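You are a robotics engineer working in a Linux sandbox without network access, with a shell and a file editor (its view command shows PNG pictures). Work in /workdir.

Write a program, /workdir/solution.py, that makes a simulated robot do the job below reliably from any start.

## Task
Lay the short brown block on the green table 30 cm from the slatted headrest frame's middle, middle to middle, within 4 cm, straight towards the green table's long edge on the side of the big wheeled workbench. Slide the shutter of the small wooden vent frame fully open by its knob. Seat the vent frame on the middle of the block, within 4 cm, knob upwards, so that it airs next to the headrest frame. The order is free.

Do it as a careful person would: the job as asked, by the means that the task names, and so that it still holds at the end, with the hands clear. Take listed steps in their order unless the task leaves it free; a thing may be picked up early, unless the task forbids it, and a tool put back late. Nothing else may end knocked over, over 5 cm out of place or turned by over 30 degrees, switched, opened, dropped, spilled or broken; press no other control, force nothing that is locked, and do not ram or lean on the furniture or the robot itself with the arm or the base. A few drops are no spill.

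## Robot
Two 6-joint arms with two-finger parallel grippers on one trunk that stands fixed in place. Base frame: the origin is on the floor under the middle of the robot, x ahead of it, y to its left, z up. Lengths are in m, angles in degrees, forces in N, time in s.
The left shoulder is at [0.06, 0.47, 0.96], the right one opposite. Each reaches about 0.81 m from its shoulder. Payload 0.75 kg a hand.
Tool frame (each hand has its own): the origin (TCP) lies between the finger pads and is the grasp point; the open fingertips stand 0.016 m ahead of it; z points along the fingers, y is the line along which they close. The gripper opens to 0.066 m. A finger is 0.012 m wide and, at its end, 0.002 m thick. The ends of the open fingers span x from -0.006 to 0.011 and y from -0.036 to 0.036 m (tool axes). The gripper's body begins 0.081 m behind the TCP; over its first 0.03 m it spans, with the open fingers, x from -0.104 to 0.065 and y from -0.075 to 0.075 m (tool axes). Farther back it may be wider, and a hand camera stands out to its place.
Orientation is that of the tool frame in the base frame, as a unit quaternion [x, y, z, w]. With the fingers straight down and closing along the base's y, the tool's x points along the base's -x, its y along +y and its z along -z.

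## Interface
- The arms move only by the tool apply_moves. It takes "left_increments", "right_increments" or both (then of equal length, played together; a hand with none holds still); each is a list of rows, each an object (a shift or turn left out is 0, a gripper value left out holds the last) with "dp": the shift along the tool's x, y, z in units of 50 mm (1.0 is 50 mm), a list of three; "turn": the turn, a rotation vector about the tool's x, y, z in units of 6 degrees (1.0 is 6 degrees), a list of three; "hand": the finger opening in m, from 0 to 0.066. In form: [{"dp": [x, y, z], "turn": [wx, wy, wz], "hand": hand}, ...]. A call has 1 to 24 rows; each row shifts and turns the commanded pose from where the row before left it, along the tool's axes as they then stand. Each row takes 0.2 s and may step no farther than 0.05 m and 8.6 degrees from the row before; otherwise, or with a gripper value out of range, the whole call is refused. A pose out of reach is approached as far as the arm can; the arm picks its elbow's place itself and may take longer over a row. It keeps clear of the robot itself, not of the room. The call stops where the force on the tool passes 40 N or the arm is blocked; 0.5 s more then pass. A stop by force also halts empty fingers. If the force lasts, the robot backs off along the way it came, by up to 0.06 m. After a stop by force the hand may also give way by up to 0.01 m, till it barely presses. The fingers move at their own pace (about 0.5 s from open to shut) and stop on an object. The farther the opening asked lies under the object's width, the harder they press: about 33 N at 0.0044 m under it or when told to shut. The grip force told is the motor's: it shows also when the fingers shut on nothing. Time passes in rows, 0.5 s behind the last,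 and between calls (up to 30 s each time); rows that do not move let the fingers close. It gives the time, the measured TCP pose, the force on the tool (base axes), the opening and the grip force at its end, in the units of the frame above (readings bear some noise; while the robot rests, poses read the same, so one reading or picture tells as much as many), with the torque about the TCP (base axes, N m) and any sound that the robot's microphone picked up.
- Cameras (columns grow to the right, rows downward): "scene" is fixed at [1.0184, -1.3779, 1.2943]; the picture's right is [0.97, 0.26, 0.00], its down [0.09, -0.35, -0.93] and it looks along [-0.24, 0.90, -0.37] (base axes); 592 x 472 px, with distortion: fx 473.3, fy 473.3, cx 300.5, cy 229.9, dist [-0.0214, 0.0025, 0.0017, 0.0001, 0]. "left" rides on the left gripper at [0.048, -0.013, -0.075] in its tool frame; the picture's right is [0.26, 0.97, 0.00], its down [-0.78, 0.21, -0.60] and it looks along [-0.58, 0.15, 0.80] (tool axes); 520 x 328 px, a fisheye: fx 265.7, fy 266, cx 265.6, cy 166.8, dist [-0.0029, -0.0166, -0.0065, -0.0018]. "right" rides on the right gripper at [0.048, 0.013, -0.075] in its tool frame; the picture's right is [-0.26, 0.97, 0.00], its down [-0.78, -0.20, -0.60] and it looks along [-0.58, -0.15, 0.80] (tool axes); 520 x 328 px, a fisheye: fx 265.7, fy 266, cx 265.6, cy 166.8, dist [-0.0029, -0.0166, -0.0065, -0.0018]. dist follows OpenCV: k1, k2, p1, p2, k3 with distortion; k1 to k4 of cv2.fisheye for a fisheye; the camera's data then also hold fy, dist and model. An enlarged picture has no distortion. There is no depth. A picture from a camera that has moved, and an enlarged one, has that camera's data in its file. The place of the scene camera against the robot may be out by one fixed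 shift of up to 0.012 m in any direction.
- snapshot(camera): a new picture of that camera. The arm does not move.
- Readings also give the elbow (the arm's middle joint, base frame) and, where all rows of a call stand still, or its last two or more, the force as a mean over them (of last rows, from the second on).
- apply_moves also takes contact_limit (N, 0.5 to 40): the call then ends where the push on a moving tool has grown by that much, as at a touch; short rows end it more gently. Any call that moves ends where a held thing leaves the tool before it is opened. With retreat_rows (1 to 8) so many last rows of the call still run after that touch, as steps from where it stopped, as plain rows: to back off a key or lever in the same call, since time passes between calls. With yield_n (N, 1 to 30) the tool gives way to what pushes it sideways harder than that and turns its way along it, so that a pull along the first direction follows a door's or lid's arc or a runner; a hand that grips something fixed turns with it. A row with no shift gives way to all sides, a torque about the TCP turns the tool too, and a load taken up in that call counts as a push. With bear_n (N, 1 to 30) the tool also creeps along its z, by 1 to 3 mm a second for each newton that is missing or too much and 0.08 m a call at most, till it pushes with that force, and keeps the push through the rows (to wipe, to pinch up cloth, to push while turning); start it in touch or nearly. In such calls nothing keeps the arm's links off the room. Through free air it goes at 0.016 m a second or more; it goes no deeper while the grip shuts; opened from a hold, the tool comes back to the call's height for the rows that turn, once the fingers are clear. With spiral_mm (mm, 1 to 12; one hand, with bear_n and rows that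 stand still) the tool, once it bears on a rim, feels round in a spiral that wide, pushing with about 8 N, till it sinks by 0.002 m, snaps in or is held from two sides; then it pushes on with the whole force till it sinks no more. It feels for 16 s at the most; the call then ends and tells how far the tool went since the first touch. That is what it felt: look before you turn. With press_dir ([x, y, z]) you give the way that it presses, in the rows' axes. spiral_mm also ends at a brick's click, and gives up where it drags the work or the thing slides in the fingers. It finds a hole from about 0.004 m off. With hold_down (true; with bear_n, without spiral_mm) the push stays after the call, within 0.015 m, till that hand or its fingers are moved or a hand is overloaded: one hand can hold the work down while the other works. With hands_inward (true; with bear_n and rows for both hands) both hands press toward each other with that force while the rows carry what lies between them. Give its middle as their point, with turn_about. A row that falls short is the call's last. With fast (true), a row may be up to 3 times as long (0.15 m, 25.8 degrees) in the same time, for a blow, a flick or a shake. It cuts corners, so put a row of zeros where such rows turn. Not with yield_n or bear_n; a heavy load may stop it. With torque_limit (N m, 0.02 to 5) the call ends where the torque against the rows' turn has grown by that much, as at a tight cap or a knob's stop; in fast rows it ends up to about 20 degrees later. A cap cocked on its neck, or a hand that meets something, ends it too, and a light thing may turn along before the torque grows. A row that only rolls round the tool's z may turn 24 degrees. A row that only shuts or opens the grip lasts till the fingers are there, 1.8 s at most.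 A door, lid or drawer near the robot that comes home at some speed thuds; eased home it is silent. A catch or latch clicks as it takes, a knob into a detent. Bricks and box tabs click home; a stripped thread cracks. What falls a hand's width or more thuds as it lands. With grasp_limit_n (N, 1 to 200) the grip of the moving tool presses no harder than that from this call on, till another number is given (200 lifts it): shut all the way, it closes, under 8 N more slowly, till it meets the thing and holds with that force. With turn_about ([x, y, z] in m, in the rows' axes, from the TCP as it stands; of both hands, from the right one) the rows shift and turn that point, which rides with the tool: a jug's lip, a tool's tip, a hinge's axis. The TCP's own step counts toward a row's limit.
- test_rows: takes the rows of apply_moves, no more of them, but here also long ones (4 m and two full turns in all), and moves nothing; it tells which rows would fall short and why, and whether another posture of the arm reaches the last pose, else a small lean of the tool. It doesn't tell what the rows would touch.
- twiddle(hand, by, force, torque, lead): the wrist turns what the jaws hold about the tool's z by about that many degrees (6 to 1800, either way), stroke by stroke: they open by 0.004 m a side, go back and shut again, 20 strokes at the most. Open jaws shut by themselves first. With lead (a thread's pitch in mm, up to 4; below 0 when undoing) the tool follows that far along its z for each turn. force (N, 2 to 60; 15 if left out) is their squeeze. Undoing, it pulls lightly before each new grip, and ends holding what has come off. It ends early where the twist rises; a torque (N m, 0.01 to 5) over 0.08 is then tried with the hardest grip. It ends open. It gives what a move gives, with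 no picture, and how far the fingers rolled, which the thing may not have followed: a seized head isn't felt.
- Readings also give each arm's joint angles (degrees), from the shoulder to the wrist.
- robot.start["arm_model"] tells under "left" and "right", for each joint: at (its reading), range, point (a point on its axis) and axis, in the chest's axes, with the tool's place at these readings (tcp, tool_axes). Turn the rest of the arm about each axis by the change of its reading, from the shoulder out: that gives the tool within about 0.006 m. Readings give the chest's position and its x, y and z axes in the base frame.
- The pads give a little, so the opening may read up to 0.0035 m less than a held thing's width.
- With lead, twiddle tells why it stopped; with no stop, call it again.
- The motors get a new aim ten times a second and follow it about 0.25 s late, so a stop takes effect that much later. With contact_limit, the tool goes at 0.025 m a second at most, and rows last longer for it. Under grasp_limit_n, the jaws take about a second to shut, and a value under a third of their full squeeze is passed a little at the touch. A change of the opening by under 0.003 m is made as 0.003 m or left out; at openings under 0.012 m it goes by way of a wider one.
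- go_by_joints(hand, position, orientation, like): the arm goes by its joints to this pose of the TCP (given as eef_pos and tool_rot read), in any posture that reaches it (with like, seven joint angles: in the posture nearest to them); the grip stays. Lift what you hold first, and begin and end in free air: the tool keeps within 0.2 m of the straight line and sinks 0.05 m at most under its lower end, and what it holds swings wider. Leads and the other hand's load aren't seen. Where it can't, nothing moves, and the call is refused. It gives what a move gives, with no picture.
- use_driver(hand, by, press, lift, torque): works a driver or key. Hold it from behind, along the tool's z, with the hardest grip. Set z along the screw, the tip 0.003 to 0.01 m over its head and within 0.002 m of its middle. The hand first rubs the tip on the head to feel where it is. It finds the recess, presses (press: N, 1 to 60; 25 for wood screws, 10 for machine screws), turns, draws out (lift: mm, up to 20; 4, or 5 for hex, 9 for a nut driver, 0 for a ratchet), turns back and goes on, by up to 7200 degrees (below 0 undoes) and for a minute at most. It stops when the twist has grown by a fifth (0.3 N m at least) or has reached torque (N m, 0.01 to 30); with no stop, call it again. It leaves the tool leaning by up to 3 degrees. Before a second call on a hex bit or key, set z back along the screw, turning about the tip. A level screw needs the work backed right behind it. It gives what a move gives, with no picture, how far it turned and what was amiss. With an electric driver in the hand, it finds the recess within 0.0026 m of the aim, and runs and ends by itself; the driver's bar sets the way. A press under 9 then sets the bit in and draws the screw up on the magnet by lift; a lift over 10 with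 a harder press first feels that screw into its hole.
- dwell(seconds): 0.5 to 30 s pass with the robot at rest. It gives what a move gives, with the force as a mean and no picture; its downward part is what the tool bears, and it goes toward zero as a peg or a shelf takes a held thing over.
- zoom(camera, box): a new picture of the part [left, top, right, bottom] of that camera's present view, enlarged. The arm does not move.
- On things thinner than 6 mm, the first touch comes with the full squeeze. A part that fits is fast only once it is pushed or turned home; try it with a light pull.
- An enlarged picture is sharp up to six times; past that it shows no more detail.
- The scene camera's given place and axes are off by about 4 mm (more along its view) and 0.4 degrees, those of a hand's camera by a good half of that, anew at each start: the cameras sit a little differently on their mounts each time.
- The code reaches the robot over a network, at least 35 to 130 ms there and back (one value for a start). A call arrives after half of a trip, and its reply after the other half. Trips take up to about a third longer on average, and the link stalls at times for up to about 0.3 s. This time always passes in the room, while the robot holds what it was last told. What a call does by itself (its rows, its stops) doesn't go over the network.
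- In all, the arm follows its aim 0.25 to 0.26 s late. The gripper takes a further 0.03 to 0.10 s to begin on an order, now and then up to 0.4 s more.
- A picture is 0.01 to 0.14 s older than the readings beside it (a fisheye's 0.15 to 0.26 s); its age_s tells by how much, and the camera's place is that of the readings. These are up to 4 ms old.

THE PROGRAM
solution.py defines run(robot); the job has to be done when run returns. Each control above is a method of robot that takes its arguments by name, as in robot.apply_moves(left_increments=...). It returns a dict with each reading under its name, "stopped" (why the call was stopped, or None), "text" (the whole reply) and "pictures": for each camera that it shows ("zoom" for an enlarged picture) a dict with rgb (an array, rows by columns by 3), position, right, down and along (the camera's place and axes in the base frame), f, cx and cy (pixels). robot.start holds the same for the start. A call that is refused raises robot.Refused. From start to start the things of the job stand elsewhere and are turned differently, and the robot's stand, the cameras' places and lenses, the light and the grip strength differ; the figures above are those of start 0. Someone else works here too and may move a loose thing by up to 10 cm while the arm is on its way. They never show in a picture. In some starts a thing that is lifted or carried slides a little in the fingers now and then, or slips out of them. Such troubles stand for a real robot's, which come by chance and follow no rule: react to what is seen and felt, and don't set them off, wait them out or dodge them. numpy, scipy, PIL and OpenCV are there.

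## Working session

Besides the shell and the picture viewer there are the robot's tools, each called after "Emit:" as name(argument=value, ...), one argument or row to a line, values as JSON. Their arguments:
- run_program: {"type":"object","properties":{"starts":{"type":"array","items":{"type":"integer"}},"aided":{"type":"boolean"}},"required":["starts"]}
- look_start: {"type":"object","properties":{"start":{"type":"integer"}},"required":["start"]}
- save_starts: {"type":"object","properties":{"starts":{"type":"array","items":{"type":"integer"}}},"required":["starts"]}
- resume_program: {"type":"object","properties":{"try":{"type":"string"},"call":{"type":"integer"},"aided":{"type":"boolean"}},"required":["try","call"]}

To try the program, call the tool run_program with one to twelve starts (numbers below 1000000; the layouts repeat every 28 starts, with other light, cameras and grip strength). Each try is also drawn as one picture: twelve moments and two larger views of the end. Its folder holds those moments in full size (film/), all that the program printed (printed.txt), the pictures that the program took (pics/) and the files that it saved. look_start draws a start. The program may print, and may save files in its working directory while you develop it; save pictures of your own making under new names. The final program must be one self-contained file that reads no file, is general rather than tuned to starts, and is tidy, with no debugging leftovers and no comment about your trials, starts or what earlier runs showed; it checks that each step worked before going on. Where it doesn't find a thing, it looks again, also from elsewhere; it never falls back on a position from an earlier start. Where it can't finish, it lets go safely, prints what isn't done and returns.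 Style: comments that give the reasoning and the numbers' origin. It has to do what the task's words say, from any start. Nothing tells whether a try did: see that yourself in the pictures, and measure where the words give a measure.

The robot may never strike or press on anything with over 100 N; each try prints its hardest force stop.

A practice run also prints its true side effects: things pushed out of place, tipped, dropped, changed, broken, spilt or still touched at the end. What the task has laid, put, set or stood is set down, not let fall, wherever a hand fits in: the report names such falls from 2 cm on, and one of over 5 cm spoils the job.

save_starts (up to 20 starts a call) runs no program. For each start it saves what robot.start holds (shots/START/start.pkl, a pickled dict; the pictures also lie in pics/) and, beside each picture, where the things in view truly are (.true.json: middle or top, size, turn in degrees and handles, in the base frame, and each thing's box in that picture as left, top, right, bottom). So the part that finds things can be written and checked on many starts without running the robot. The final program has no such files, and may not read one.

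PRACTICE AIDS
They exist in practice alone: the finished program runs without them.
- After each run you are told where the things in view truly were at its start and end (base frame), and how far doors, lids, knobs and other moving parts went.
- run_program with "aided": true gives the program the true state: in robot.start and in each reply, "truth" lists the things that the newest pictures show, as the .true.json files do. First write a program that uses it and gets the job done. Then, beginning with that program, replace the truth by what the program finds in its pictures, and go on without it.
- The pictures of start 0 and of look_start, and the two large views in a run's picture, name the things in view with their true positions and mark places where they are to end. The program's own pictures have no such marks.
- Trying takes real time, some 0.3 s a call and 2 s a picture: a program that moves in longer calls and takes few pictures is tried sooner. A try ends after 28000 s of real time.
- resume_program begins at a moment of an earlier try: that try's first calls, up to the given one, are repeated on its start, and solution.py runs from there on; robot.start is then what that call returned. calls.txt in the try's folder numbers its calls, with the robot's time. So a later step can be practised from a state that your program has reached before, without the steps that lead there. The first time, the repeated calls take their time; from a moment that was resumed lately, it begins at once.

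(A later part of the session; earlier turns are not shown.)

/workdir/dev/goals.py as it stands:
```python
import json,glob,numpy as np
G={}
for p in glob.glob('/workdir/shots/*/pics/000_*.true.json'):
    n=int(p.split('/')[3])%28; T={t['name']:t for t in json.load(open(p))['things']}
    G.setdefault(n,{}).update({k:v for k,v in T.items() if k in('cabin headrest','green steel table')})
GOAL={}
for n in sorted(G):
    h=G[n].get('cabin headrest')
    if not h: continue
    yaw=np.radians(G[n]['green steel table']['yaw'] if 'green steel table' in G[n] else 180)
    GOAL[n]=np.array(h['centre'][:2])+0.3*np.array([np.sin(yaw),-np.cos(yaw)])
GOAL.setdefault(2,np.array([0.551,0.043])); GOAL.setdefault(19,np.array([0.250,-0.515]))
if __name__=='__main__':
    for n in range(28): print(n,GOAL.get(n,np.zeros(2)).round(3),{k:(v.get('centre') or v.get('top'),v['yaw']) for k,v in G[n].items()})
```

Emit:
run_program(
  starts=[308,309,310,311,312,313,314,315,316,317,318,319],
)

```text
start 308: the program ran to its end; ended at 163 s after 122 calls; force stops 0; side effects: none; picture: runs/026_start308/film.png
truly, at the start (base frame, m): seasoned sample middle [0.603, -0.086, 0.712], turned -101.0 degrees; green steel table top [0.874, -0.225, 0.7], turned -180.0 degrees; second vent shutter middle [0.443, 0.121, 0.719], slid to 0.0 (shut 0.0, open 0.115); sliding vent middle [0.387, 0.137, 0.714], turned 164.0 degrees; cabin headrest middle [0.393, -0.456, 0.722], turned -180.0 degrees
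truly, at the end (base frame, m): seasoned sample middle [0.393, -0.155, 0.712], turned -71.0 degrees; green steel table top [0.874, -0.225, 0.7], turned -180.0 degrees; second vent shutter middle [0.395, -0.103, 0.744], slid to 0.115 (shut 0.0, open 0.115); sliding vent middle [0.398, -0.16, 0.739], turned 94.0 degrees
truly, parts that move: second vent shutter slides from 0 (shut) to 115 (open) mm: 0 at the start, 0 to 115 on the way, 115 at the end
Carrying the block with the right hand.
Opening the shutter with the left hand.
Carrying the vent with the right hand.
The job is done.

start 309: the program ran to its end; ended at 166 s after 137 calls; force stops 0; side effects: none; picture: runs/026_start309/film.png
truly, at the start (base frame, m): seasoned sample middle [0.593, -0.101, 0.712], turned 117.0 degrees; green steel table top [0.874, -0.225, 0.7], turned -180.0 degrees; second vent shutter middle [0.467, 0.104, 0.719], slid to 0.0 (shut 0.0, open 0.115); sliding vent middle [0.41, 0.114, 0.714], turned 170.0 degrees; cabin headrest middle [0.487, -0.427, 0.722], turned -180.0 degrees
truly, at the end (base frame, m): seasoned sample middle [0.494, -0.124, 0.712], turned 134.0 degrees; green steel table top [0.874, -0.225, 0.7], turned -180.0 degrees; second vent shutter middle [0.46, -0.082, 0.744], slid to 0.115 (shut 0.0, open 0.115); sliding vent middle [0.499, -0.122, 0.739], turned 134.0 degrees
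truly, parts that move: second vent shutter slides from 0 (shut) to 115 (open) mm: 0 at the start, 0 to 115 on the way, 115 at the end
Dragging the block with the right hand.
Carrying the block with the right hand.
Opening the shutter with the left hand.
Carrying the vent with the right hand.
The job is done.

start 310: the program ran to its end; ended at 177 s after 139 calls; force stops 0; side effects: none; picture: runs/026_start310/film.png
truly, at the start (base frame, m): seasoned sample middle [0.622, 0.141, 0.712], turned -104.0 degrees; green steel table top [0.775, 0.424, 0.7], turned -90.0 degrees; second vent shutter middle [0.316, 0.008, 0.719], slid to 0.0 (shut 0.0, open 0.115); sliding vent middle [0.316, -0.05, 0.714], turned -90.0 degrees
truly, at the end (base frame, m): seasoned sample middle [0.547, 0.041, 0.712], turned -64.0 degrees; green steel table top [0.775, 0.424, 0.7], turned -90.0 degrees; second vent shutter middle [0.572, -0.008, 0.744], slid to 0.115 (shut 0.0, open 0.115); sliding vent middle [0.548, 0.043, 0.739], turned -65.0 degrees
truly, parts that move: second vent shutter slides from 0 (shut) to 115 (open) mm: 0 at the start, 0 to 115 on the way, 115 at the end
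Dragging the block with the left hand.
Carrying the block with the left hand.
Opening the shutter with the right hand.
Carrying the vent with the right hand.
The job is done.

start 311: the program ran to its end; ended at 233 s after 182 calls; force stops 0; side effects: none; picture: runs/026_start311/film.png
truly, at the start (base frame, m): seasoned sample middle [0.627, -0.177, 0.712], turned -45.0 degrees; green steel table top [0.874, -0.225, 0.7], turned 180.0 degrees; second vent shutter middle [0.407, 0.102, 0.719], slid to 0.0 (shut 0.0, open 0.115); sliding vent middle [0.385, 0.048, 0.714], turned -112.0 degrees; cabin headrest middle [0.488, -0.516, 0.722], turned 180.0 degrees
truly, at the end (base frame, m): seasoned sample middle [0.486, -0.218, 0.712], turned -76.0 degrees; green steel table top [0.874, -0.225, 0.7], turned 180.0 degrees; second vent shutter middle [0.499, -0.27, 0.744], slid to 0.115 (shut 0.0, open 0.115); sliding vent middle [0.486, -0.215, 0.739], turned -77.0 degrees
truly, parts that move: second vent shutter slides from 0 (shut) to 115 (open) mm: 0 at the start, 0 to 115 on the way, 115 at the end
Dragging the block with the right hand.
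Carrying the block with the right hand.
Opening the shutter with the left hand.
Carrying the vent with the right hand.
Trouble: the vent slipped out of the fingers.
Carrying the vent with the right hand.
Trouble: the vent slipped out of the fingers.
Carrying the vent with the right hand.
The job is done.

start 312: the program ran to its end; ended at 135 s after 117 calls; force stops 0; side effects: none; picture: runs/026_start312/film.png
truly, at the start (base frame, m): seasoned sample middle [0.618, -0.102, 0.712], turned -163.0 degrees; green steel table top [0.874, -0.225, 0.7], turned 180.0 degrees; second vent shutter middle [0.458, 0.184, 0.719], slid to 0.0 (shut 0.0, open 0.115); sliding vent middle [0.4, 0.184, 0.714], turned 180.0 degrees; cabin headrest middle [0.457, -0.341, 0.722], turned 180.0 degrees
truly, at the end (base frame, m): seasoned sample middle [0.459, -0.036, 0.712], turned -178.0 degrees; green steel table top [0.874, -0.225, 0.7], turned 180.0 degrees; second vent shutter middle [0.401, -0.038, 0.744], slid to 0.115 (shut 0.0, open 0.115); sliding vent middle [0.458, -0.036, 0.739], turned -178.0 degrees
truly, parts that move: second vent shutter slides from 0 (shut) to 115 (open) mm: 0 at the start, 0 to 115 on the way, 115 at the end
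Carrying the block with the right hand.
Opening the shutter with the left hand.
Carrying the vent with the left hand.
The job is done.

start 313: the program ran to its end; ended at 165 s after 137 calls; force stops 0; side effects: none; picture: runs/026_start313/film.png
truly, at the start (base frame, m): seasoned sample middle [0.622, -0.147, 0.712], turned -13.0 degrees; green steel table top [0.874, -0.225, 0.7], turned 180.0 degrees; second vent shutter middle [0.466, 0.155, 0.719], slid to 0.0 (shut 0.0, open 0.115); sliding vent middle [0.422, 0.117, 0.714], turned -139.0 degrees; cabin headrest middle [0.452, -0.43, 0.722], turned 180.0 degrees
truly, at the end (base frame, m): seasoned sample middle [0.449, -0.139, 0.712], turned -12.0 degrees; green steel table top [0.874, -0.225, 0.7], turned 180.0 degrees; second vent shutter middle [0.399, -0.142, 0.744], slid to 0.115 (shut 0.0, open 0.115); sliding vent middle [0.456, -0.139, 0.739], turned -177.0 degrees
truly, parts that move: second vent shutter slides from 0 (shut) to 115 (open) mm: 0 at the start, 0 to 115 on the way, 115 at the end
Carrying the block with the right hand.
Opening the shutter with the left hand.
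Carrying the vent with the right hand.
Trouble: the vent slipped out of the fingers.
Carrying the vent with the right hand.
The job is done.

start 314: the program ran to its end; ended at 153 s after 129 calls; force stops 0; side effects: none; picture: runs/026_start314/film.png
truly, at the start (base frame, m): seasoned sample middle [0.513, -0.244, 0.712], turned -164.0 degrees; green steel table top [0.874, -0.225, 0.7], turned -180.0 degrees; second vent shutter middle [0.429, 0.045, 0.719], slid to 0.0 (shut 0.0, open 0.115); sliding vent middle [0.39, 0.002, 0.714], turned -132.0 degrees; cabin headrest middle [0.433, -0.592, 0.722], turned -180.0 degrees
truly, at the end (base frame, m): seasoned sample middle [0.423, -0.299, 0.712], turned -149.0 degrees; green steel table top [0.874, -0.225, 0.7], turned -180.0 degrees; second vent shutter middle [0.385, -0.331, 0.744], slid to 0.115 (shut 0.0, open 0.115); sliding vent middle [0.434, -0.302, 0.739], turned -149.0 degrees
truly, parts that move: second vent shutter slides from 0 (shut) to 115 (open) mm: 0 at the start, 0 to 115 on the way, 115 at the end
Carrying the block with the right hand.
Opening the shutter with the left hand.
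Carrying the vent with the right hand.
The job is done.

start 315: the program ran to its end; ended at 149 s after 125 calls; force stops 0; side effects: none; picture: runs/026_start315/film.png
truly, at the start (base frame, m): seasoned sample middle [0.495, -0.065, 0.712], turned -176.0 degrees; green steel table top [0.874, -0.225, 0.7], turned -180.0 degrees; second vent shutter middle [0.475, 0.181, 0.719], slid to 0.0 (shut 0.0, open 0.115); sliding vent middle [0.417, 0.181, 0.714], turned -180.0 degrees
truly, at the end (base frame, m): seasoned sample middle [0.549, 0.006, 0.712], turned -163.0 degrees; green steel table top [0.874, -0.225, 0.7], turned -180.0 degrees; second vent shutter middle [0.504, -0.012, 0.744], slid to 0.115 (shut 0.0, open 0.115); sliding vent middle [0.559, 0.005, 0.739], turned -163.0 degrees
truly, parts that move: second vent shutter slides from 0 (shut) to 115 (open) mm: 0 at the start, 0 to 115 on the way, 115 at the end
Carrying the block with the right hand.
Trouble: the block is not where it was seen.
Carrying the block with the right hand.
Opening the shutter with the left hand.
Carrying the vent with the left hand.
The job is done.

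start 316: the program ran to its end; ended at 229 s after 187 calls; force stops 0; side effects: none; picture: runs/026_start316/film.png
truly, at the start (base frame, m): seasoned sample middle [0.52, -0.236, 0.712], turned -30.0 degrees; green steel table top [0.874, -0.225, 0.7], turned 180.0 degrees; second vent shutter middle [0.448, -0.053, 0.719], slid to 0.0 (shut 0.0, open 0.115); sliding vent middle [0.426, 0.001, 0.714], turned 112.0 degrees; cabin headrest middle [0.465, -0.6, 0.722], turned 180.0 degrees
truly, at the end (base frame, m): seasoned sample middle [0.467, -0.302, 0.712], turned -44.0 degrees; green steel table top [0.874, -0.225, 0.7], turned 180.0 degrees; second vent shutter middle [0.429, -0.26, 0.744], slid to 0.115 (shut 0.0, open 0.115); sliding vent middle [0.47, -0.299, 0.739], turned 137.0 degrees
truly, parts that move: second vent shutter slides from 0 (shut) to 115 (open) mm: 0 at the start, 0 to 115 on the way, 115 at the end
Carrying the block with the right hand.
Opening the shutter with the right hand.
Carrying the vent with the right hand.
Trouble: the vent slipped out of the fingers.
Opening the shutter with the left hand.
Carrying the vent with the right hand.
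Trouble: the vent slipped out of the fingers.
Carrying the vent with the right hand.
The job is done.

start 317: the program ran to its end; ended at 164 s after 129 calls; force stops 0; side effects: none; picture: runs/026_start317/film.png
truly, at the start (base frame, m): seasoned sample middle [0.618, -0.172, 0.712], turned 4.0 degrees; green steel table top [0.874, -0.225, 0.7], turned -180.0 degrees; second vent shutter middle [0.439, 0.056, 0.719], slid to 0.0 (shut 0.0, open 0.115); sliding vent middle [0.382, 0.066, 0.714], turned 171.0 degrees; cabin headrest middle [0.492, -0.466, 0.722], turned -180.0 degrees
truly, at the end (base frame, m): seasoned sample middle [0.504, -0.168, 0.712], turned -7.0 degrees; green steel table top [0.874, -0.225, 0.7], turned -180.0 degrees; second vent shutter middle [0.458, -0.164, 0.744], slid to 0.115 (shut 0.0, open 0.115); sliding vent middle [0.515, -0.171, 0.739], turned 173.0 degrees
truly, parts that move: second vent shutter slides from 0 (shut) to 115 (open) mm: 0 at the start, 0 to 115 on the way, 115 at the end
Carrying the block with the right hand.
Trouble: the block is not where it was seen.
Carrying the block with the right hand.
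Opening the shutter with the left hand.
Carrying the vent with the right hand.
The job is done.

start 318: the program ran to its end; ended at 292 s after 244 calls; force stops 0; side effects: none; picture: runs/026_start318/film.png
truly, at the start (base frame, m): seasoned sample middle [0.651, -0.165, 0.712], turned 117.0 degrees; green steel table top [0.924, -0.275, 0.7], turned -180.0 degrees; second vent shutter middle [0.508, 0.095, 0.719], slid to 0.0 (shut 0.0, open 0.115); sliding vent middle [0.45, 0.095, 0.714], turned -180.0 degrees; cabin headrest middle [0.507, -0.394, 0.722], turned -180.0 degrees
truly, at the end (base frame, m): seasoned sample middle [0.51, -0.089, 0.712], turned -179.0 degrees; green steel table top [0.924, -0.275, 0.7], turned -180.0 degrees; second vent shutter middle [0.457, -0.091, 0.744], slid to 0.115 (shut 0.0, open 0.115); sliding vent middle [0.514, -0.09, 0.739], turned -179.0 degrees
truly, parts that move: second vent shutter slides from 0 (shut) to 115 (open) mm: 0 at the start, 0 to 115 on the way, 115 at the end
Dragging the block with the right hand.
Carrying the block with the right hand.
Opening the shutter with the left hand.
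Carrying the vent with the right hand.
Trouble: the vent slipped out of the fingers.
Opening the shutter with the left hand.
Carrying the vent with the right hand.
Trouble: the vent slipped out of the fingers.
Opening the shutter with the left hand.
Carrying the vent with the right hand.
The job is done.

start 319: the program ran to its end; ended at 200 s after 160 calls; force stops 0; side effects: none; picture: runs/026_start319/film.png
truly, at the start (base frame, m): seasoned sample middle [0.551, -0.108, 0.712], turned -10.0 degrees; green steel table top [0.874, -0.225, 0.7], turned 180.0 degrees; second vent shutter middle [0.465, 0.162, 0.719], slid to 0.0 (shut 0.0, open 0.115); sliding vent middle [0.407, 0.17, 0.714], turned 172.0 degrees; cabin headrest middle [0.469, -0.405, 0.722], turned 180.0 degrees
truly, at the end (base frame, m): seasoned sample middle [0.469, -0.106, 0.712], turned 5.0 degrees; green steel table top [0.874, -0.225, 0.7], turned 180.0 degrees; second vent shutter middle [0.421, -0.111, 0.744], slid to 0.1141 (shut 0.0, open 0.115); sliding vent middle [0.477, -0.105, 0.739], turned -174.0 degrees
truly, parts that move: second vent shutter slides from 0 (shut) to 115 (open) mm: 0 at the start, 0 to 115 on the way, 114.1 at the end
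Carrying the block with the right hand.
Opening the shutter with the left hand.
Trouble: the vent is not where it was seen.
Opening the shutter with the left hand.
Carrying the vent with the left hand.
Carrying the vent with the right hand.
The job is done.
```

```bash
cd /workdir; md5sum solution.py; ls runs | tail -5; ls runs/026_* | head -50; python3 dev/goals.py
```

```text
01fe8ba1ab2a9ccd65004f2f12fca916  solution.py
026_start315
026_start316
026_start317
026_start318
026_start319
runs/026_start308:
calls.txt
film
film.png
pics
printed.txt
solution.py

runs/026_start309:
calls.txt
film
film.png
pics
printed.txt
solution.py

runs/026_start310:
calls.txt
film
film.png
pics
printed.txt
solution.py

runs/026_start311:
calls.txt
film
film.png
pics
printed.txt
solution.py

runs/026_start312:
calls.txt
film
film.png
pics
printed.txt
solution.py

runs/026_start313:
calls.txt
film
film.png
pics
printed.txt
solution.py

runs/026_start314:
calls.txt
0 [ 0.393 -0.156] {'green steel table': ([0.874, -0.225, 0.7], 180.0), 'cabin headrest': ([0.393, -0.456, 0.722], 180.0)}
1 [ 0.487 -0.127] {'green steel table': ([0.874, -0.225, 0.7], 180.0), 'cabin headrest': ([0.487, -0.427, 0.722], 180.0)}
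2 [0.551 0.043] {'green steel table': ([0.775, 0.424, 0.7], -90.0)}
3 [ 0.488 -0.216] {'green steel table': ([0.874, -0.225, 0.7], 180.0), 'cabin headrest': ([0.488, -0.516, 0.722], 180.0)}
4 [ 0.457 -0.041] {'green steel table': ([0.874, -0.225, 0.7], 180.0), 'cabin headrest': ([0.457, -0.341, 0.722], 180.0)}
5 [ 0.452 -0.13 ] {'green steel table': ([0.874, -0.225, 0.7], -180.0), 'cabin headrest': ([0.452, -0.43, 0.722], -180.0)}
6 [ 0.433 -0.292] {'green steel table': ([0.874, -0.225, 0.7], 180.0), 'cabin headrest': ([0.433, -0.592, 0.722], 180.0)}
7 [0.538 0.006] {'green steel table': ([0.874, -0.225, 0.7], -180.0), 'cabin headrest': ([0.538, -0.294, 0.722], -180.0)}
8 [ 0.465 -0.3  ] {'green steel table': ([0.874, -0.225, 0.7], 180.0), 'cabin headrest': ([0.465, -0.6, 0.722], 180.0)}
9 [ 0.492 -0.166] {'cabin headrest': ([0.492, -0.466, 0.722], -180.0)}
10 [ 0.507 -0.094] {'green steel table': ([0.924, -0.275, 0.7], 180.0), 'cabin headrest': ([0.507, -0.394, 0.722], 180.0)}
11 [ 0.469 -0.105] {'green steel table': ([0.874, -0.225, 0.7], 180.0), 'cabin headrest': ([0.469, -0.405, 0.722], 180.0)}
12 [ 0.526 -0.094] {'green steel table': ([0.874, -0.225, 0.7], 180.0), 'cabin headrest': ([0.526, -0.394, 0.722], 180.0)}
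13 [ 0.467 -0.189] {'green steel table': ([0.874, -0.225, 0.7], 180.0), 'cabin headrest': ([0.467, -0.489, 0.722], 180.0)}
14 [ 0.517 -0.1  ] {'green steel table': ([0.874, -0.225, 0.7], 180.0), 'cabin headrest': ([0.517, -0.4, 0.722], 180.0)}
15 [0. 0.] {'green steel table': ([0.625, 0.374, 0.7], -90.0)}
16 [ 0.521 -0.21 ] {'green steel table': ([0.874, -0.225, 0.7], 180.0), 'cabin headrest': ([0.521, -0.51, 0.722], 180.0)}
17 [ 0.397 -0.049] {'green steel table': ([0.874, -0.175, 0.7], 180.0), 'cabin headrest': ([0.397, -0.349, 0.722], 180.0)}
18 [ 0.465 -0.023] {'green steel table': ([0.874, -0.225, 0.7], -180.0), 'cabin headrest': ([0.465, -0.323, 0.722], -180.0)}
19 [ 0.25  -0.515] {'green steel table': ([0.495, -0.742, 0.7], 135.0)}
20 [0.555 0.023] {'green steel table': ([0.874, -0.225, 0.7], 180.0), 'cabin headrest': ([0.555, -0.277, 0.722], 180.0)}
21 [0.514 0.023] {'cabin headrest': ([0.514, -0.277, 0.722], -180.0)}
22 [ 0.488 -0.296] {'green steel table': ([0.874, -0.225, 0.7], 180.0), 'cabin headrest': ([0.488, -0.596, 0.722], 180.0)}
23 [ 0.552 -0.126] {'green steel table': ([0.924, -0.225, 0.7], 180.0), 'cabin headrest': ([0.552, -0.426, 0.722], 180.0)}
24 [ 0.512 -0.148] {'green steel table': ([0.874, -0.225, 0.7], 180.0), 'cabin headrest': ([0.512, -0.448, 0.722], 180.0)}
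25 [ 0.443 -0.255] {'green steel table': ([0.874, -0.225, 0.7], 180.0), 'cabin headrest': ([0.443, -0.555, 0.722], 180.0)}
26 [ 0.463 -0.217] {'green steel table': ([0.874, -0.225, 0.7], 180.0), 'cabin headrest': ([0.463, -0.517, 0.722], 180.0)}
27 [ 0.492 -0.293] {'green steel table': ([0.874, -0.225, 0.7], -180.0), 'cabin headrest': ([0.492, -0.593, 0.722], -180.0)}
```

```bash
cd /workdir; wc -l parts/*.py; cat parts/35_plan.py
```

```text
   15 parts/00_head.py
  187 parts/10_geometry.py
  262 parts/20_vision.py
   31 parts/25_scene.py
  198 parts/30_arm.py
  184 parts/35_plan.py
  265 parts/40_sight.py
  344 parts/50_job.py
 1486 total


# ---------------------------------------------------------------- planning

HAND_POINTS = np.array(     # on the open fingers, the gripper's body and the wrist, in the tool frame
    [(0.004, y, 0.016) for y in (-0.036, 0.036)]
    + list(product((-0.012, 0.016), (-0.047, 0.047), (-0.008,)))
    + list(product((-0.025, 0.025), (-0.065, 0.065), (-0.045,)))
    + list(product(np.linspace(-0.104, 0.065, 5), np.linspace(-0.075, 0.075, 4), (-0.081, -0.125)))
    + list(product((-0.04, 0.04), (-0.04, 0.04), (-0.2,))))
CLEAR = 0.028   # this far above their grip the fingertips are just clear of block or knob
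LIFT = 0.015    # things are carried this far above what they pass, so a slip does no harm

# Where the fingertips can press on a thing to drag it: the block's top, the vent's rails.
DRAG_POINTS = {"block": list(product((-0.085, -0.04, 0, 0.04, 0.085), (-0.018, 0, 0.018), (0.025,))),
               "vent": list(product((-0.11, -0.055, 0, 0.055, 0.11), (-0.052, 0.052), (0.028,)))}

# `tool` gives the tool's pose for a pose of the thing; `route` holds the thing's poses.
Plan = namedtuple("Plan", "arm tool drags route")


def obstacles_of(things):
    """Boxes to keep clear of, each as its middle's pose and its half sizes."""
    found = []
    for thing in things:
        low, high = thing.boxes[:, 0:6:2], thing.boxes[:, 1:6:2]
        if thing.name != "chest":       # one box round it all, well down into the table
            low, high = [low.min(0) - 0.05 * UP], [high.max(0)]
        found += [(thing.pose * Pose((a + b) / 2), (b - a) / 2) for a, b in zip(low, high)]
    return found


def clearance(obstacles, points):
    """How far each set of points stays from each obstacle; below 0 inside it."""
    gaps = []
    for pose, half in obstacles:
        beyond = np.abs(pose.inverse()(points)) - half
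        # Beside or inside a box only the level distance counts, so that depth is measured sideways.
        gaps.append(np.where(beyond[..., 2] > 0, beyond.max(-1), beyond[..., :2].max(-1)).min(-1))
    return np.stack(gaps, -1)


def raised(tools, height):
    """Tool poses this far above their grips. They go straight up till the tips are clear
    of the thing, then back along the fingers, so that the camera keeps it in view."""
    return tools.shifted(height * UP - max(height - CLEAR, 0) * tools.rot[..., 2] * [1, 1, 0])


def sole_points(name):
    """Points every 2 cm round a thing's underside and along its middle."""
    x, y = SIZE[name][0] / 2, SIZE[name][1] / 2
    return np.array([(a, b, 0.0) for a in np.linspace(-x, x, round(100 * x) + 1)
                     for b in np.linspace(-y, y, round(100 * y) + 1 if abs(a) == x else 3)])


def routes(start, end):
    """Ways between two poses: straight, then turning early or late and with a detour."""
    yield [start, end]
    span = (end.pos - start.pos) * [1, 1, 0]
    for aside, share in product((0, 0.06, -0.06, 0.12, -0.12), (0.5, 0, 1)):
        middle = start.pos + span / 2 + aside * unit(np.cross(UP, span) + 1e-9)
        yield [start, Pose(middle, start.toward(end, share).rot), end]


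class Carrying:
    """Finds the easiest way to carry one thing somewhere, past the obstacles.
    Costs are on the scale of Arm.strain."""
    drags = False

    def __init__(self, arms, thing, obstacles):
        self.arms, self.thing, self.obstacles = arms, thing, obstacles
        self.sole = sole_points(thing.name)
        grips, costs = zip(*self.ways_to_hold())
        self.grips, self.grip_costs = stacked(grips), np.array(costs)

    def ways_to_hold(self):
        """Tool poses in the thing's frame, and their costs. Tilting the hand adds
        reach; past 42 degrees its body would touch the thing."""
        def grip(yaw, tilt, x, floor):
            """The pads' middle is over `x`, the fingers' ends 3.5 mm above `floor`."""
            rot = hand_rot(yaw, tilt)
            ends, pads = Pose(rot=rot)([[-0.002, 0, 0.016], [0.010, 0, 0.016]]), rot @ [0.004, 0, 0.009]
            return Pose([x - pads[0], -pads[1], floor + 0.0035 - ends[:, 2].min()], rot)

        tilts = (-24, -12, 0, 12, 22, 30, 36, 41)
        if self.thing.name == "vent":
            # By the knob, which is off its middle. Fingers that close along the vent keep it level
            # with a squeeze of 7 N; closing across it they do so by friction alone and need 20 N.
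            return [(grip(yaw, tilt, knob_x(self.thing.slide), SHUTTER_TOP),
                     (tilt / 56) ** 2 + 0.8 * heading(yaw)[0] ** 2)
                    for yaw, tilt in product(range(0, 360, 30), tilts)]
        return [(grip(yaw, tilt, x, 0.0), (tilt / 64) ** 2 + (x / 0.035) ** 2)
                for yaw, tilt, x in product((0, 180), tilts, (-0.036, -0.018, 0, 0.018, 0.036))]

    def tools(self, arm, grips, poses):
        return poses * grips

    def moving_costs(self, distance, turning):
        return distance + (turning / 100) ** 2

    def routes(self, end):
        return routes(self.thing.pose, end)

    def efforts(self, spots):
        """The effort of holding the thing at the spots, by arm, spot and grip."""
        return np.array([arm.strain(self.tools(arm, self.grips, spots[:, None]))
                         for arm in self.arms]) + self.grip_costs

    def room(self, poses):
        """The thing's clearances at the poses. It goes round things, never over them."""
        points = poses[:, None](self.sole)
        low, high = points * [1, 1, 0] + TABLE_Z * UP, points + (SIZE[self.thing.name][2] + LIFT) * UP
        return clearance(self.obstacles, np.concatenate([low, high], 1))

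    def can_follow(self, plan, poses, least):
        """Whether the hand gets through the thing's poses, and away upwards from each."""
        tools = plan.tool(poses)
        return ((clearance(self.obstacles, tools[:, None](HAND_POINTS)) >= least).all()
                and np.isfinite(plan.arm.strain(tools) + plan.arm.strain(raised(tools, 0.1), 0.1)).all())

    def plan(self, arm, grip, route):
        return Plan(self.arms[arm], partial(self.tools, self.arms[arm], self.grips[grip]), self.drags, route)

    def best(self, spots, costs):
        """The cheapest plan to one of the spots, given each spot's own cost, and what it costs."""
        start = stacked([self.thing.pose])
        crowding = np.maximum(1 - self.room(spots) / 0.04, 0).max(-1)
        costs = (costs + np.where(crowding > 0.75, np.inf, 2 * crowding ** 2) + self.moving_costs(
            np.linalg.norm(spots.pos - start.pos, axis=-1), np.abs(wrap(spots.yaw - start.yaw))))
        least = np.minimum(self.room(start)[0] - 0.003, 0.01)       # it may begin close to something
        taking = self.efforts(start)
        for arm, _, grip in np.argwhere(np.isfinite(taking)):
            if not self.can_follow(self.plan(arm, grip, None), start, least):
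                taking[arm, 0, grip] = np.inf
        total, clear = taking + self.efforts(spots) + costs[:, None], {}
        for index in np.argsort(total, axis=None)[:5000]:
            arm, spot, grip = np.unravel_index(index, total.shape)
            if total[arm, spot, grip] == np.inf or len(clear) > 300:    # this bounds the time taken
                break
            plan = self.plan(arm, grip, None)
            if not self.can_follow(plan, spots[[spot]], least):
                continue
            if spot not in clear:
                stepped = [(route, stacked(along(route, 0.025, 10))) for route in self.routes(spots[spot])]
                clear[spot] = [(route, poses) for route, poses in stepped if (self.room(poses) >= least).all()]
            for route, poses in clear[spot]:
                if self.can_follow(plan, poses, least):
                    return total[arm, spot, grip], plan._replace(route=route)
        return np.inf, None

    def onward(self, stops, goals, costs):
        """The cost of carrying the thing on from each stop to the best of the goals."""
        arriving = (self.efforts(goals) + costs[:, None]).min(1, keepdims=True)
        return (self.efforts(stops) + arriving).min((0, 2))

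    def sliding(self):
        """The easiest plan for drawing the vent's knob to the open end, and a little beyond."""
        route = [self.thing.pose, self.thing.pose * Pose([TRAVEL - self.thing.slide + 0.015, 0, 0])]
        total = self.efforts(stacked(route)).sum(1)
        plans = (self.plan(*np.unravel_index(index, total.shape), route) for index in np.argsort(total, axis=None))
        return next((plan for plan in plans if self.can_follow(plan, stacked(along(route, 0.03, 10)), 0.008)), None)


class Dragging(Carrying):
    """A thing too far off to be gripped is drawn nearer by the shut fingertips on its top."""
    drags = True

    def ways_to_hold(self):
        return [(Pose(point), 0.75 + (point[0] / 0.1) ** 2 + (point[1] / 0.03) ** 2)
                for point in DRAG_POINTS[self.thing.name]]

    def tools(self, arm, grips, poses):
        """The fingers point away from the shoulder, tilted as is easiest at that reach."""
        tips = poses(grips.pos)
        out = tips - SHOULDER[arm.side] - arm.offset
        tilt = np.interp(np.hypot(out[..., 0], out[..., 1]), (0.35, 0.55, 0.64, 0.69, 0.72), (0, 18, 29, 38, 50))
        rot = hand_rot(bearing(out), tilt)
        return Pose(tips - rot @ [0.009, 0, 0.016], rot)

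    def moving_costs(self, distance, turning):
        return 12 * distance

    def routes(self, end):
        return [[self.thing.pose, end]]
```

```bash
cd /workdir; cat parts/50_job.py
```

```text
# ----------------------------------------------------------------- the job

LAY, SLIDE, SEAT = "lay the block", "open the shutter", "seat the vent"
SPACING = 0.30      # from the headrest's middle to the block's
NEAR = 0.022        # of the 4 cm allowed, the rest is kept for errors of measurement
GRIPPED = {"block": (0.054, 0.0625), "vent": (0.016, 0.026)}    # the openings read on them
OPENING = {"block": OPEN, "vent": 0.05}     # at 5 cm the fingers stay between the vent's rails


def trouble(what):
    print(f"Trouble: {what}.")
    return False


def opening_way(thing):
    """Whatever pushes on the knob of an open shutter has to push it this way, or it would close."""
    return thing.pose.rot[:, 0] * (thing.slide > TRAVEL / 2)


class Job:
    def __init__(self, robot):
        self.arms = [Arm(robot, "left"), Arm(robot, "right")]
        self.sight = Sight(robot, self.arms)
        self.table = self.area = None
        self.undone, self.misses = [LAY, SLIDE, SEAT], 0

    def thing(self, name):
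        return self.sight.things[name]

    def note_table(self):
        """The workbench stands on the left as one looks along the table from the work
        area to the boards. The boards lie within 3 degrees of the table's axis; a
        headrest that lies like them is square to the table and gives it more exactly."""
        boards = self.sight.boards
        skew = wrap(self.thing("headrest").pose.yaw - boards.yaw, 90)
        self.table = lying(boards.pos, boards.yaw + (skew if abs(skew) < 4 else 0))
        # Between things that lie on the table there is table, to put things down on.
        corners = self.table.inverse()(np.vstack([thing.corners() for thing in self.sight.things.values()]))
        self.area = corners.min(0)[:2], corners.max(0)[:2]

    @property
    def goal(self):
        return self.thing("headrest").pose.pos + SPACING * self.table.rot[:, 1]

    def review(self):
        """Note the steps of the task that don't hold, by the last survey."""
        block, vent = self.thing("block"), self.thing("vent")
        seated = vent.pose.pos[2] == BLOCK_TOP and apart(vent.pose.pos, block.pose.pos) < NEAR + 0.006
        done = {LAY: apart(block.pose.pos, self.goal) < NEAR, SLIDE: vent.slide > TRAVEL - 0.0035, SEAT: seated}
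        self.undone = [step for step, holds in done.items() if not holds]

    # -- choosing the next move

    def planner(self, thing, kind=Carrying, ignoring="block"):
        """The vent is lifted over the block; all else is in a thing's way."""
        others = [other for other in self.sight.others(thing.name) if kind.drags and other.name == "block"
                  or other.name != ignoring]
        return kind(self.arms, thing, obstacles_of(others + [Thing("boards", self.sight.boards)]))

    def stops(self, thing, turnings, keep_free):
        """Poses all over the work area in which a thing can be left for the while."""
        low, high = self.area
        places = self.table([(x, y, 0) for x in np.arange(low[0], high[0], 0.03)
                             for y in np.arange(low[1], high[1], 0.03)])
        spots = stacked([lying(place, thing.pose.yaw + turning) for place in places
                         for turning in turnings if apart(place, thing.pose.pos) > 0.04])
        soles = spots[:, None](sole_points(thing.name))
        within = self.table.inverse()(soles)[..., :2]
        fits = ((within > low - 0.01) & (within < high + 0.01)).all((1, 2))
        if thing.name == "vent":
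            blocks = [self.thing("block")] + [Thing("block", pose) for pose in keep_free]
            fits &= clearance(obstacles_of(blocks), soles).min(-1) > 0.035
        return spots[fits]

    def seating_cost(self, yaw):
        """How awkward it is to bring the open vent to the goal at this yaw."""
        vent = Thing("vent", lying(self.goal, yaw, BLOCK_TOP), TRAVEL)
        holding = self.planner(vent).best(stacked([vent.pose]), np.zeros(1))[0] / 2
        return min(holding + (wrap(yaw - self.thing("vent").pose.yaw) / 100) ** 2, 3)

    def goals(self, name):
        """The poses in which a thing may end, and their costs."""
        block, found = self.thing("block").pose, []
        if name == "block":
            # It should lie so that the vent goes along it.
            for yaw in block.yaw + np.arange(0, 180, 15):
                seating = min(self.seating_cost(yaw), self.seating_cost(yaw + 180))
                found += [(lying(self.goal, yaw + flip), seating) for flip in (0, 180)]
        else:
            # Open, the vent's weight lies 25 mm toward the knob. Along the block that is
            # well borne; the more it lies across, the more it is set back for that.
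            middle = self.goal if LAY in self.undone else block.pos
            for turning in range(0, 360, 15):
                across, yaw = abs(heading(turning)[1]), block.yaw + turning
                found.append((lying(middle - 0.016 * across * heading(yaw), yaw, BLOCK_TOP), 2.5 * across ** 2))
        # For the sake of reach or room, either may be put 12 mm aside.
        found += [(pose.shifted(0.012 * heading(way)), cost + 1.2) for pose, cost in found for way in range(0, 360, 60)]
        poses, costs = zip(*found)
        return stacked(poses), np.array(costs) - min(costs)

    def plan_stop(self, thing, goals, ignoring="block", keep_free=()):
        """The best way to a stop from which the thing can go on to its goals. A stop
        with no such way on costs 14: it is a last resort, to try again from there."""
        options = [(np.inf, None)]
        for kind, turnings in ((Carrying, range(0, 360, 30)), (Dragging, [0])):
            stops = self.stops(thing, turnings, keep_free)
            # A vent that lies on the block would drag that along.
            if not len(stops.pos) or (kind.drags and thing.pose.pos[2] > TABLE_Z):
                continue
            onward = np.minimum(self.planner(thing).onward(stops, *goals) + 1.5, 14)
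            for _ in range(4):
                cost, plan = self.planner(thing, kind, ignoring).best(stops, onward)
                if plan is None:
                    break
                # That estimate knows nothing of obstacles, so the way on is planned in full.
                stop = plan.route[-1]
                off = np.linalg.norm(stops.pos - stop.pos, axis=-1) + np.abs(wrap(stops.yaw - stop.yaw))
                full = min(self.planner(thing.at(stop), Carrying, ignoring).best(*goals)[0] + 1.5, 14)
                options.append((cost - onward[off.argmin()] + full, plan))
                if full < 14 or onward[off.argmin()] == 14:
                    break
                onward[off < 0.05] = 14
        return min(options, key=lambda option: option[0])

    def plan_move(self, thing, ignoring="block"):
        """Straight to the goal, or by way of a stop where that is much easier or the only way."""
        goals = self.goals(thing.name)
        options = [self.planner(thing, Carrying, ignoring).best(*goals)]
        if options[0][0] > 3:
            options.append(self.plan_stop(thing, goals, ignoring))
        if options[0][0] > 3 and thing.name == "block":
            # Dragging is inexact, so it takes the block all the way only where little else does.
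            straight = stacked([lying(self.goal, thing.pose.yaw)])
            options.append(self.planner(thing, Dragging, ignoring).best(straight, np.array([10.0])))
        return min(options, key=lambda option: option[0])[1]

    def step(self):
        """Do the next thing that is needed. False if there is no way to."""
        block, vent, undone, keep_free = self.thing("block"), self.thing("vent"), self.undone, []
        if LAY in undone:
            plan = None if self.sight.block_is_covered() else self.plan_move(block)
            if plan:
                return self.shift(block, plan)
            plan = self.plan_move(block, ignoring="vent")
            if plan:        # so the vent is in the way
                keep_free = along(plan.route, 0.05, 30) + [lying(self.goal, plan.route[-1].yaw)]
            elif SLIDE not in undone:
                return False
        if undone == [SEAT]:
            return self.shift(vent, self.plan_move(vent))
        # Pressing on its knob would tip a vent that lies across the block or askew.
        lengthwise = SEAT not in undone and abs(wrap(vent.pose.yaw - block.pose.yaw, 180)) < 25
        if not keep_free and (vent.pose.pos[2] == TABLE_Z or lengthwise):
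            plan = self.planner(vent).sliding()
            if plan:
                return self.open_shutter(vent, plan)
        return self.shift(vent, self.plan_stop(vent, self.goals("vent"), keep_free=keep_free)[1])

    # -- moves

    def approach(self, thing, plan):
        """Bring the open hand down to its grip, looking again as it comes nearer."""
        arm = plan.arm

        def above(height):
            return raised(plan.tool(thing.pose), height)

        self.sight.rest(but=arm)
        arm.swing(arm.joints_at(above(0.11)), OPEN)
        # Scene camera and arm disagree by up to 2 cm; a miss again and again may be more of that.
        met = self.sight.meet(arm, thing, 0.025 + 0.01 * self.misses, 3.0)
        self.misses = 0 if met else self.misses + 1
        if not met:
            return trouble(f"the {thing.name} is not where it was seen")
        if arm.strain(plan.tool(stacked(plan.route)), 0.1).max() == np.inf:
            return trouble(f"the {thing.name} lies farther off than it seemed")
        # The block leaves the fingers 3 mm on each side.
        spare = 0.0012 if thing.name == "block" and not plan.drags else 0.004
        for height in (0.06, 0.038, 0.029) + (CLEAR,) * 4:
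            if not arm.settle(above(height), spare + (height - CLEAR) / 4 + 0.001):
                return trouble(f"the hand can't get over the {thing.name}")
            if not self.sight.meet(arm, thing, 0.018, 1.0):
                return trouble(f"the {thing.name} is not where it was seen")
            error = (above(height).inverse() * arm.tool).pos
            if height < 0.03 and abs(error[1]) < spare and np.linalg.norm(error) < 0.004:
                break
        if plan.drags or OPENING[thing.name] < OPEN:
            arm.fingers(0.0 if plan.drags else OPENING[thing.name])
        for _ in range(2):
            arm.move(above(0.0), step=0.007)
            short = arm.tool.pos[2] - above(0.0).pos[2]
            if not 0.002 < short < 0.012:
                break
        return short < 0.012 or trouble(f"the fingers landed on the {thing.name}")

    def holds(self, arm, thing):
        low, high = GRIPPED[thing.name]
        return low < arm.gap < high

    def take(self, thing, plan):
        """Grip the thing or, to drag it, stand on it. False where that failed."""
        taken = self.approach(thing, plan)
        if taken and not plan.drags:
            plan.arm.fingers(0.0)
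            taken = self.holds(plan.arm, thing) or trouble(f"the fingers didn't get the {thing.name}")
        if not taken:
            plan.arm.failures.append(plan.arm.joints_at(plan.tool(thing.pose)))
        return taken

    def withdraw(self, arm, thing):
        """Take any push off the tool, open the fingers and go straight up."""
        held = self.holds(arm, thing)
        arm.move(arm.tool.shifted(0.004 * held * opening_way(thing)), step=0.01, pressing=True)
        if held:
            arm.fingers(OPENING[thing.name])
        tool = arm.tool
        arm.move(tool.shifted(0.035 * UP), step=0.009)
        arm.move(raised(tool, 0.1))

    def shift(self, thing, plan):
        if plan is None:
            return False
        print(f"{'Dragging' if plan.drags else 'Carrying'} the {thing.name} with the {plan.arm.side} hand.")
        if self.take(thing, plan):
            (self.drag if plan.drags else self.carry)(thing, plan)
        self.withdraw(plan.arm, thing)
        return True

    def drag(self, thing, plan):
        # Some 8 N are enough for the tips to take it along.
        depth = plan.arm.bear_down(plan.tool(thing.pose), 0.012, 0.007, 8)
        tools = [plan.tool(pose).shifted(-depth * UP) for pose in along(plan.route, 0.02, 10)]
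        plan.arm.move(*tools, step=0.01, pressing=True)
        thing.pose = plan.route[-1]

    def held_pose(self, arm, thing, held):
        """The thing in the tool's frame, seen anew: it may have sagged or slid."""
        seen = fit(arm.view(), thing.at(arm.tool * held), arm.tool.pos, 4.0, 0.005, self.sight.others(thing.name))
        return arm.tool.inverse() * seen.pose if seen.support > GOOD and seen.shown > 0.12 else held

    def flight(self, thing, route):
        """The route in steps of 2 cm, just above the table and, near the block, above that."""
        poses = stacked([lying(pose.pos, pose.yaw) for pose in along(route, 0.02, 7)])
        room = clearance(obstacles_of([self.thing("block")]), poses[:, None](sole_points(thing.name)))[:, 0]
        floors = np.where((room < 0.06) & (thing.name == "vent"), BLOCK_TOP, TABLE_Z)
        return [lying(pose.pos, pose.yaw, floor + LIFT) for pose, floor in zip(poses, floors)]

    def carry(self, thing, plan):
        """Lift the gripped thing a little, take it along the route and set it down."""
        arm, end = plan.arm, plan.route[-1]
        gripped = held = arm.tool.inverse() * thing.pose
        thing.doubt = 0.012     # the arm's frame drifts by that much over a long way

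        def tool_at(pose):
            """The tool pose that puts the thing there, making up for a sag of up to 6 degrees."""
            sag = np.linalg.norm(turn_vector(held.rot @ gripped.rot.T))
            rot = pose.rot @ gripped.toward(held, min(1, 6 / (sag + 1e-6))).rot.T
            corners = thing.at(Pose(rot=rot) * held).corners()
            return Pose([*(pose.pos - rot @ held.pos)[:2], pose.pos[2] - corners[:, 2].min()], rot)

        # The way goes in short stages: after each the grip is checked and the height made good.
        flight, passed, going = self.flight(thing, plan.route), [], True
        flight[0] = flight[0].shifted(0.008 * opening_way(thing))   # taking up the load, the hand sways by 4 mm
        while going and len(passed) < len(flight):
            stage = flight[len(passed):][:4 if passed else 1]
            going = arm.move(*map(tool_at, stage), step=0.012) and self.holds(arm, thing)
            if going:
                held = self.held_pose(arm, thing, held)
                going = arm.settle(tool_at(stage[-1]), 0.004, 0.012) and self.holds(arm, thing)
            thing.pose = arm.tool * held
            if going and end.pos[2] == BLOCK_TOP and self.sight.was_moved("block", 0.4):
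                going = trouble("the block was moved")
            passed += stage if going else []
        thing.pose = lying(thing.pose.pos, thing.pose.yaw)
        if not self.holds(arm, thing):
            arm.failures.append(arm.joints_at(plan.tool(plan.route[0])))
            trouble(f"the {thing.name} slipped out of the fingers")
            return
        if not going:
            # Back by 4 cm at least, to where there is bare table under it or to where it came from.
            trouble(f"the {thing.name} is taken back and set down")
            back = self.flight(thing, [thing.pose, *passed[::-1], plan.route[0]])
            free = next((k for k, pose in enumerate(back) if k > 1 and pose.pos[2] < BLOCK_TOP), None)
            end = lying(back[free].pos, back[free].yaw) if free else plan.route[0]
            arm.move(*map(tool_at, back[:free]), step=0.012)
        # From 6 mm above, down to a touch of some 5 N. Pressing, the arm gives way outward:
        # where that would close the shutter, the hand comes in on a slant.
        way, tool = opening_way(thing), tool_at(end)
        slant = way * max(way @ unit((SHOULDER[arm.side] - end.pos) * [1, 1, 0]), 0)
        start = tool.shifted(0.006 * (UP - slant))
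        arm.move(start, step=0.006)
        arm.bear_down(start, 0.036, 0.004, 5, 0.7 * slant, tool.pos[2] + 0.004)
        thing.pose = end

    def open_shutter(self, vent, plan):
        arm = plan.arm
        print(f"Opening the shutter with the {arm.side} hand.")
        if self.take(vent, plan):
            # The frame would slide sooner than its shutter, unless pressed on the table
            # with about 14 N. At the stop it does come along, which shows that it is reached.
            start, axis = arm.tool, vent.pose.rot[:, 0]
            pressed = start.shifted(-arm.bear_down(start, 0.015, 0.013, 12) * UP)
            wanted = TRAVEL - vent.slide + 0.005
            for beyond in (0.0, 0.007, 0.014, 0.021):
                going = arm.move(pressed.shifted((wanted + beyond) * axis), step=0.008, pressing=True)
                gone = (arm.tool.pos - start.pos) @ axis
                if gone > wanted or not going or not self.holds(arm, vent):
                    break
            slide = min(vent.slide + gone, TRAVEL)
            vent.pose, vent.slide = vent.pose.shifted((vent.slide + gone - slide) * axis), slide
        self.withdraw(arm, vent)
        return True

    def do(self):
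        """Look, do what is next needed, and look again."""
        sight = self.sight
        sight.rest()
        for _ in range(3):
            if sight.boards is None:
                sight.first_look()
        if sight.boards is None:
            return trouble("the table's boards don't show, so its direction is unknown")
        sight.align_arms()
        for moves_left in range(18, -1, -1):    # three to five moves do it; the others are for mishaps
            missing = sight.survey() and sight.survey()
            if missing:
                return trouble(f"the {missing[0]} can't be found")
            if self.table is None:
                self.note_table()
            self.review()
            if not self.undone or not moves_left:
                break
            if not self.step():
                return trouble("no way of going on is within reach")
        return not self.undone


def run(robot):
    job = Job(robot)
    job.do()            # each of its moves ends with the thing set down and let go
    job.sight.rest()
    print("Not done: " + ", ".join(job.undone) + "." if job.undone else "The job is done.")
```

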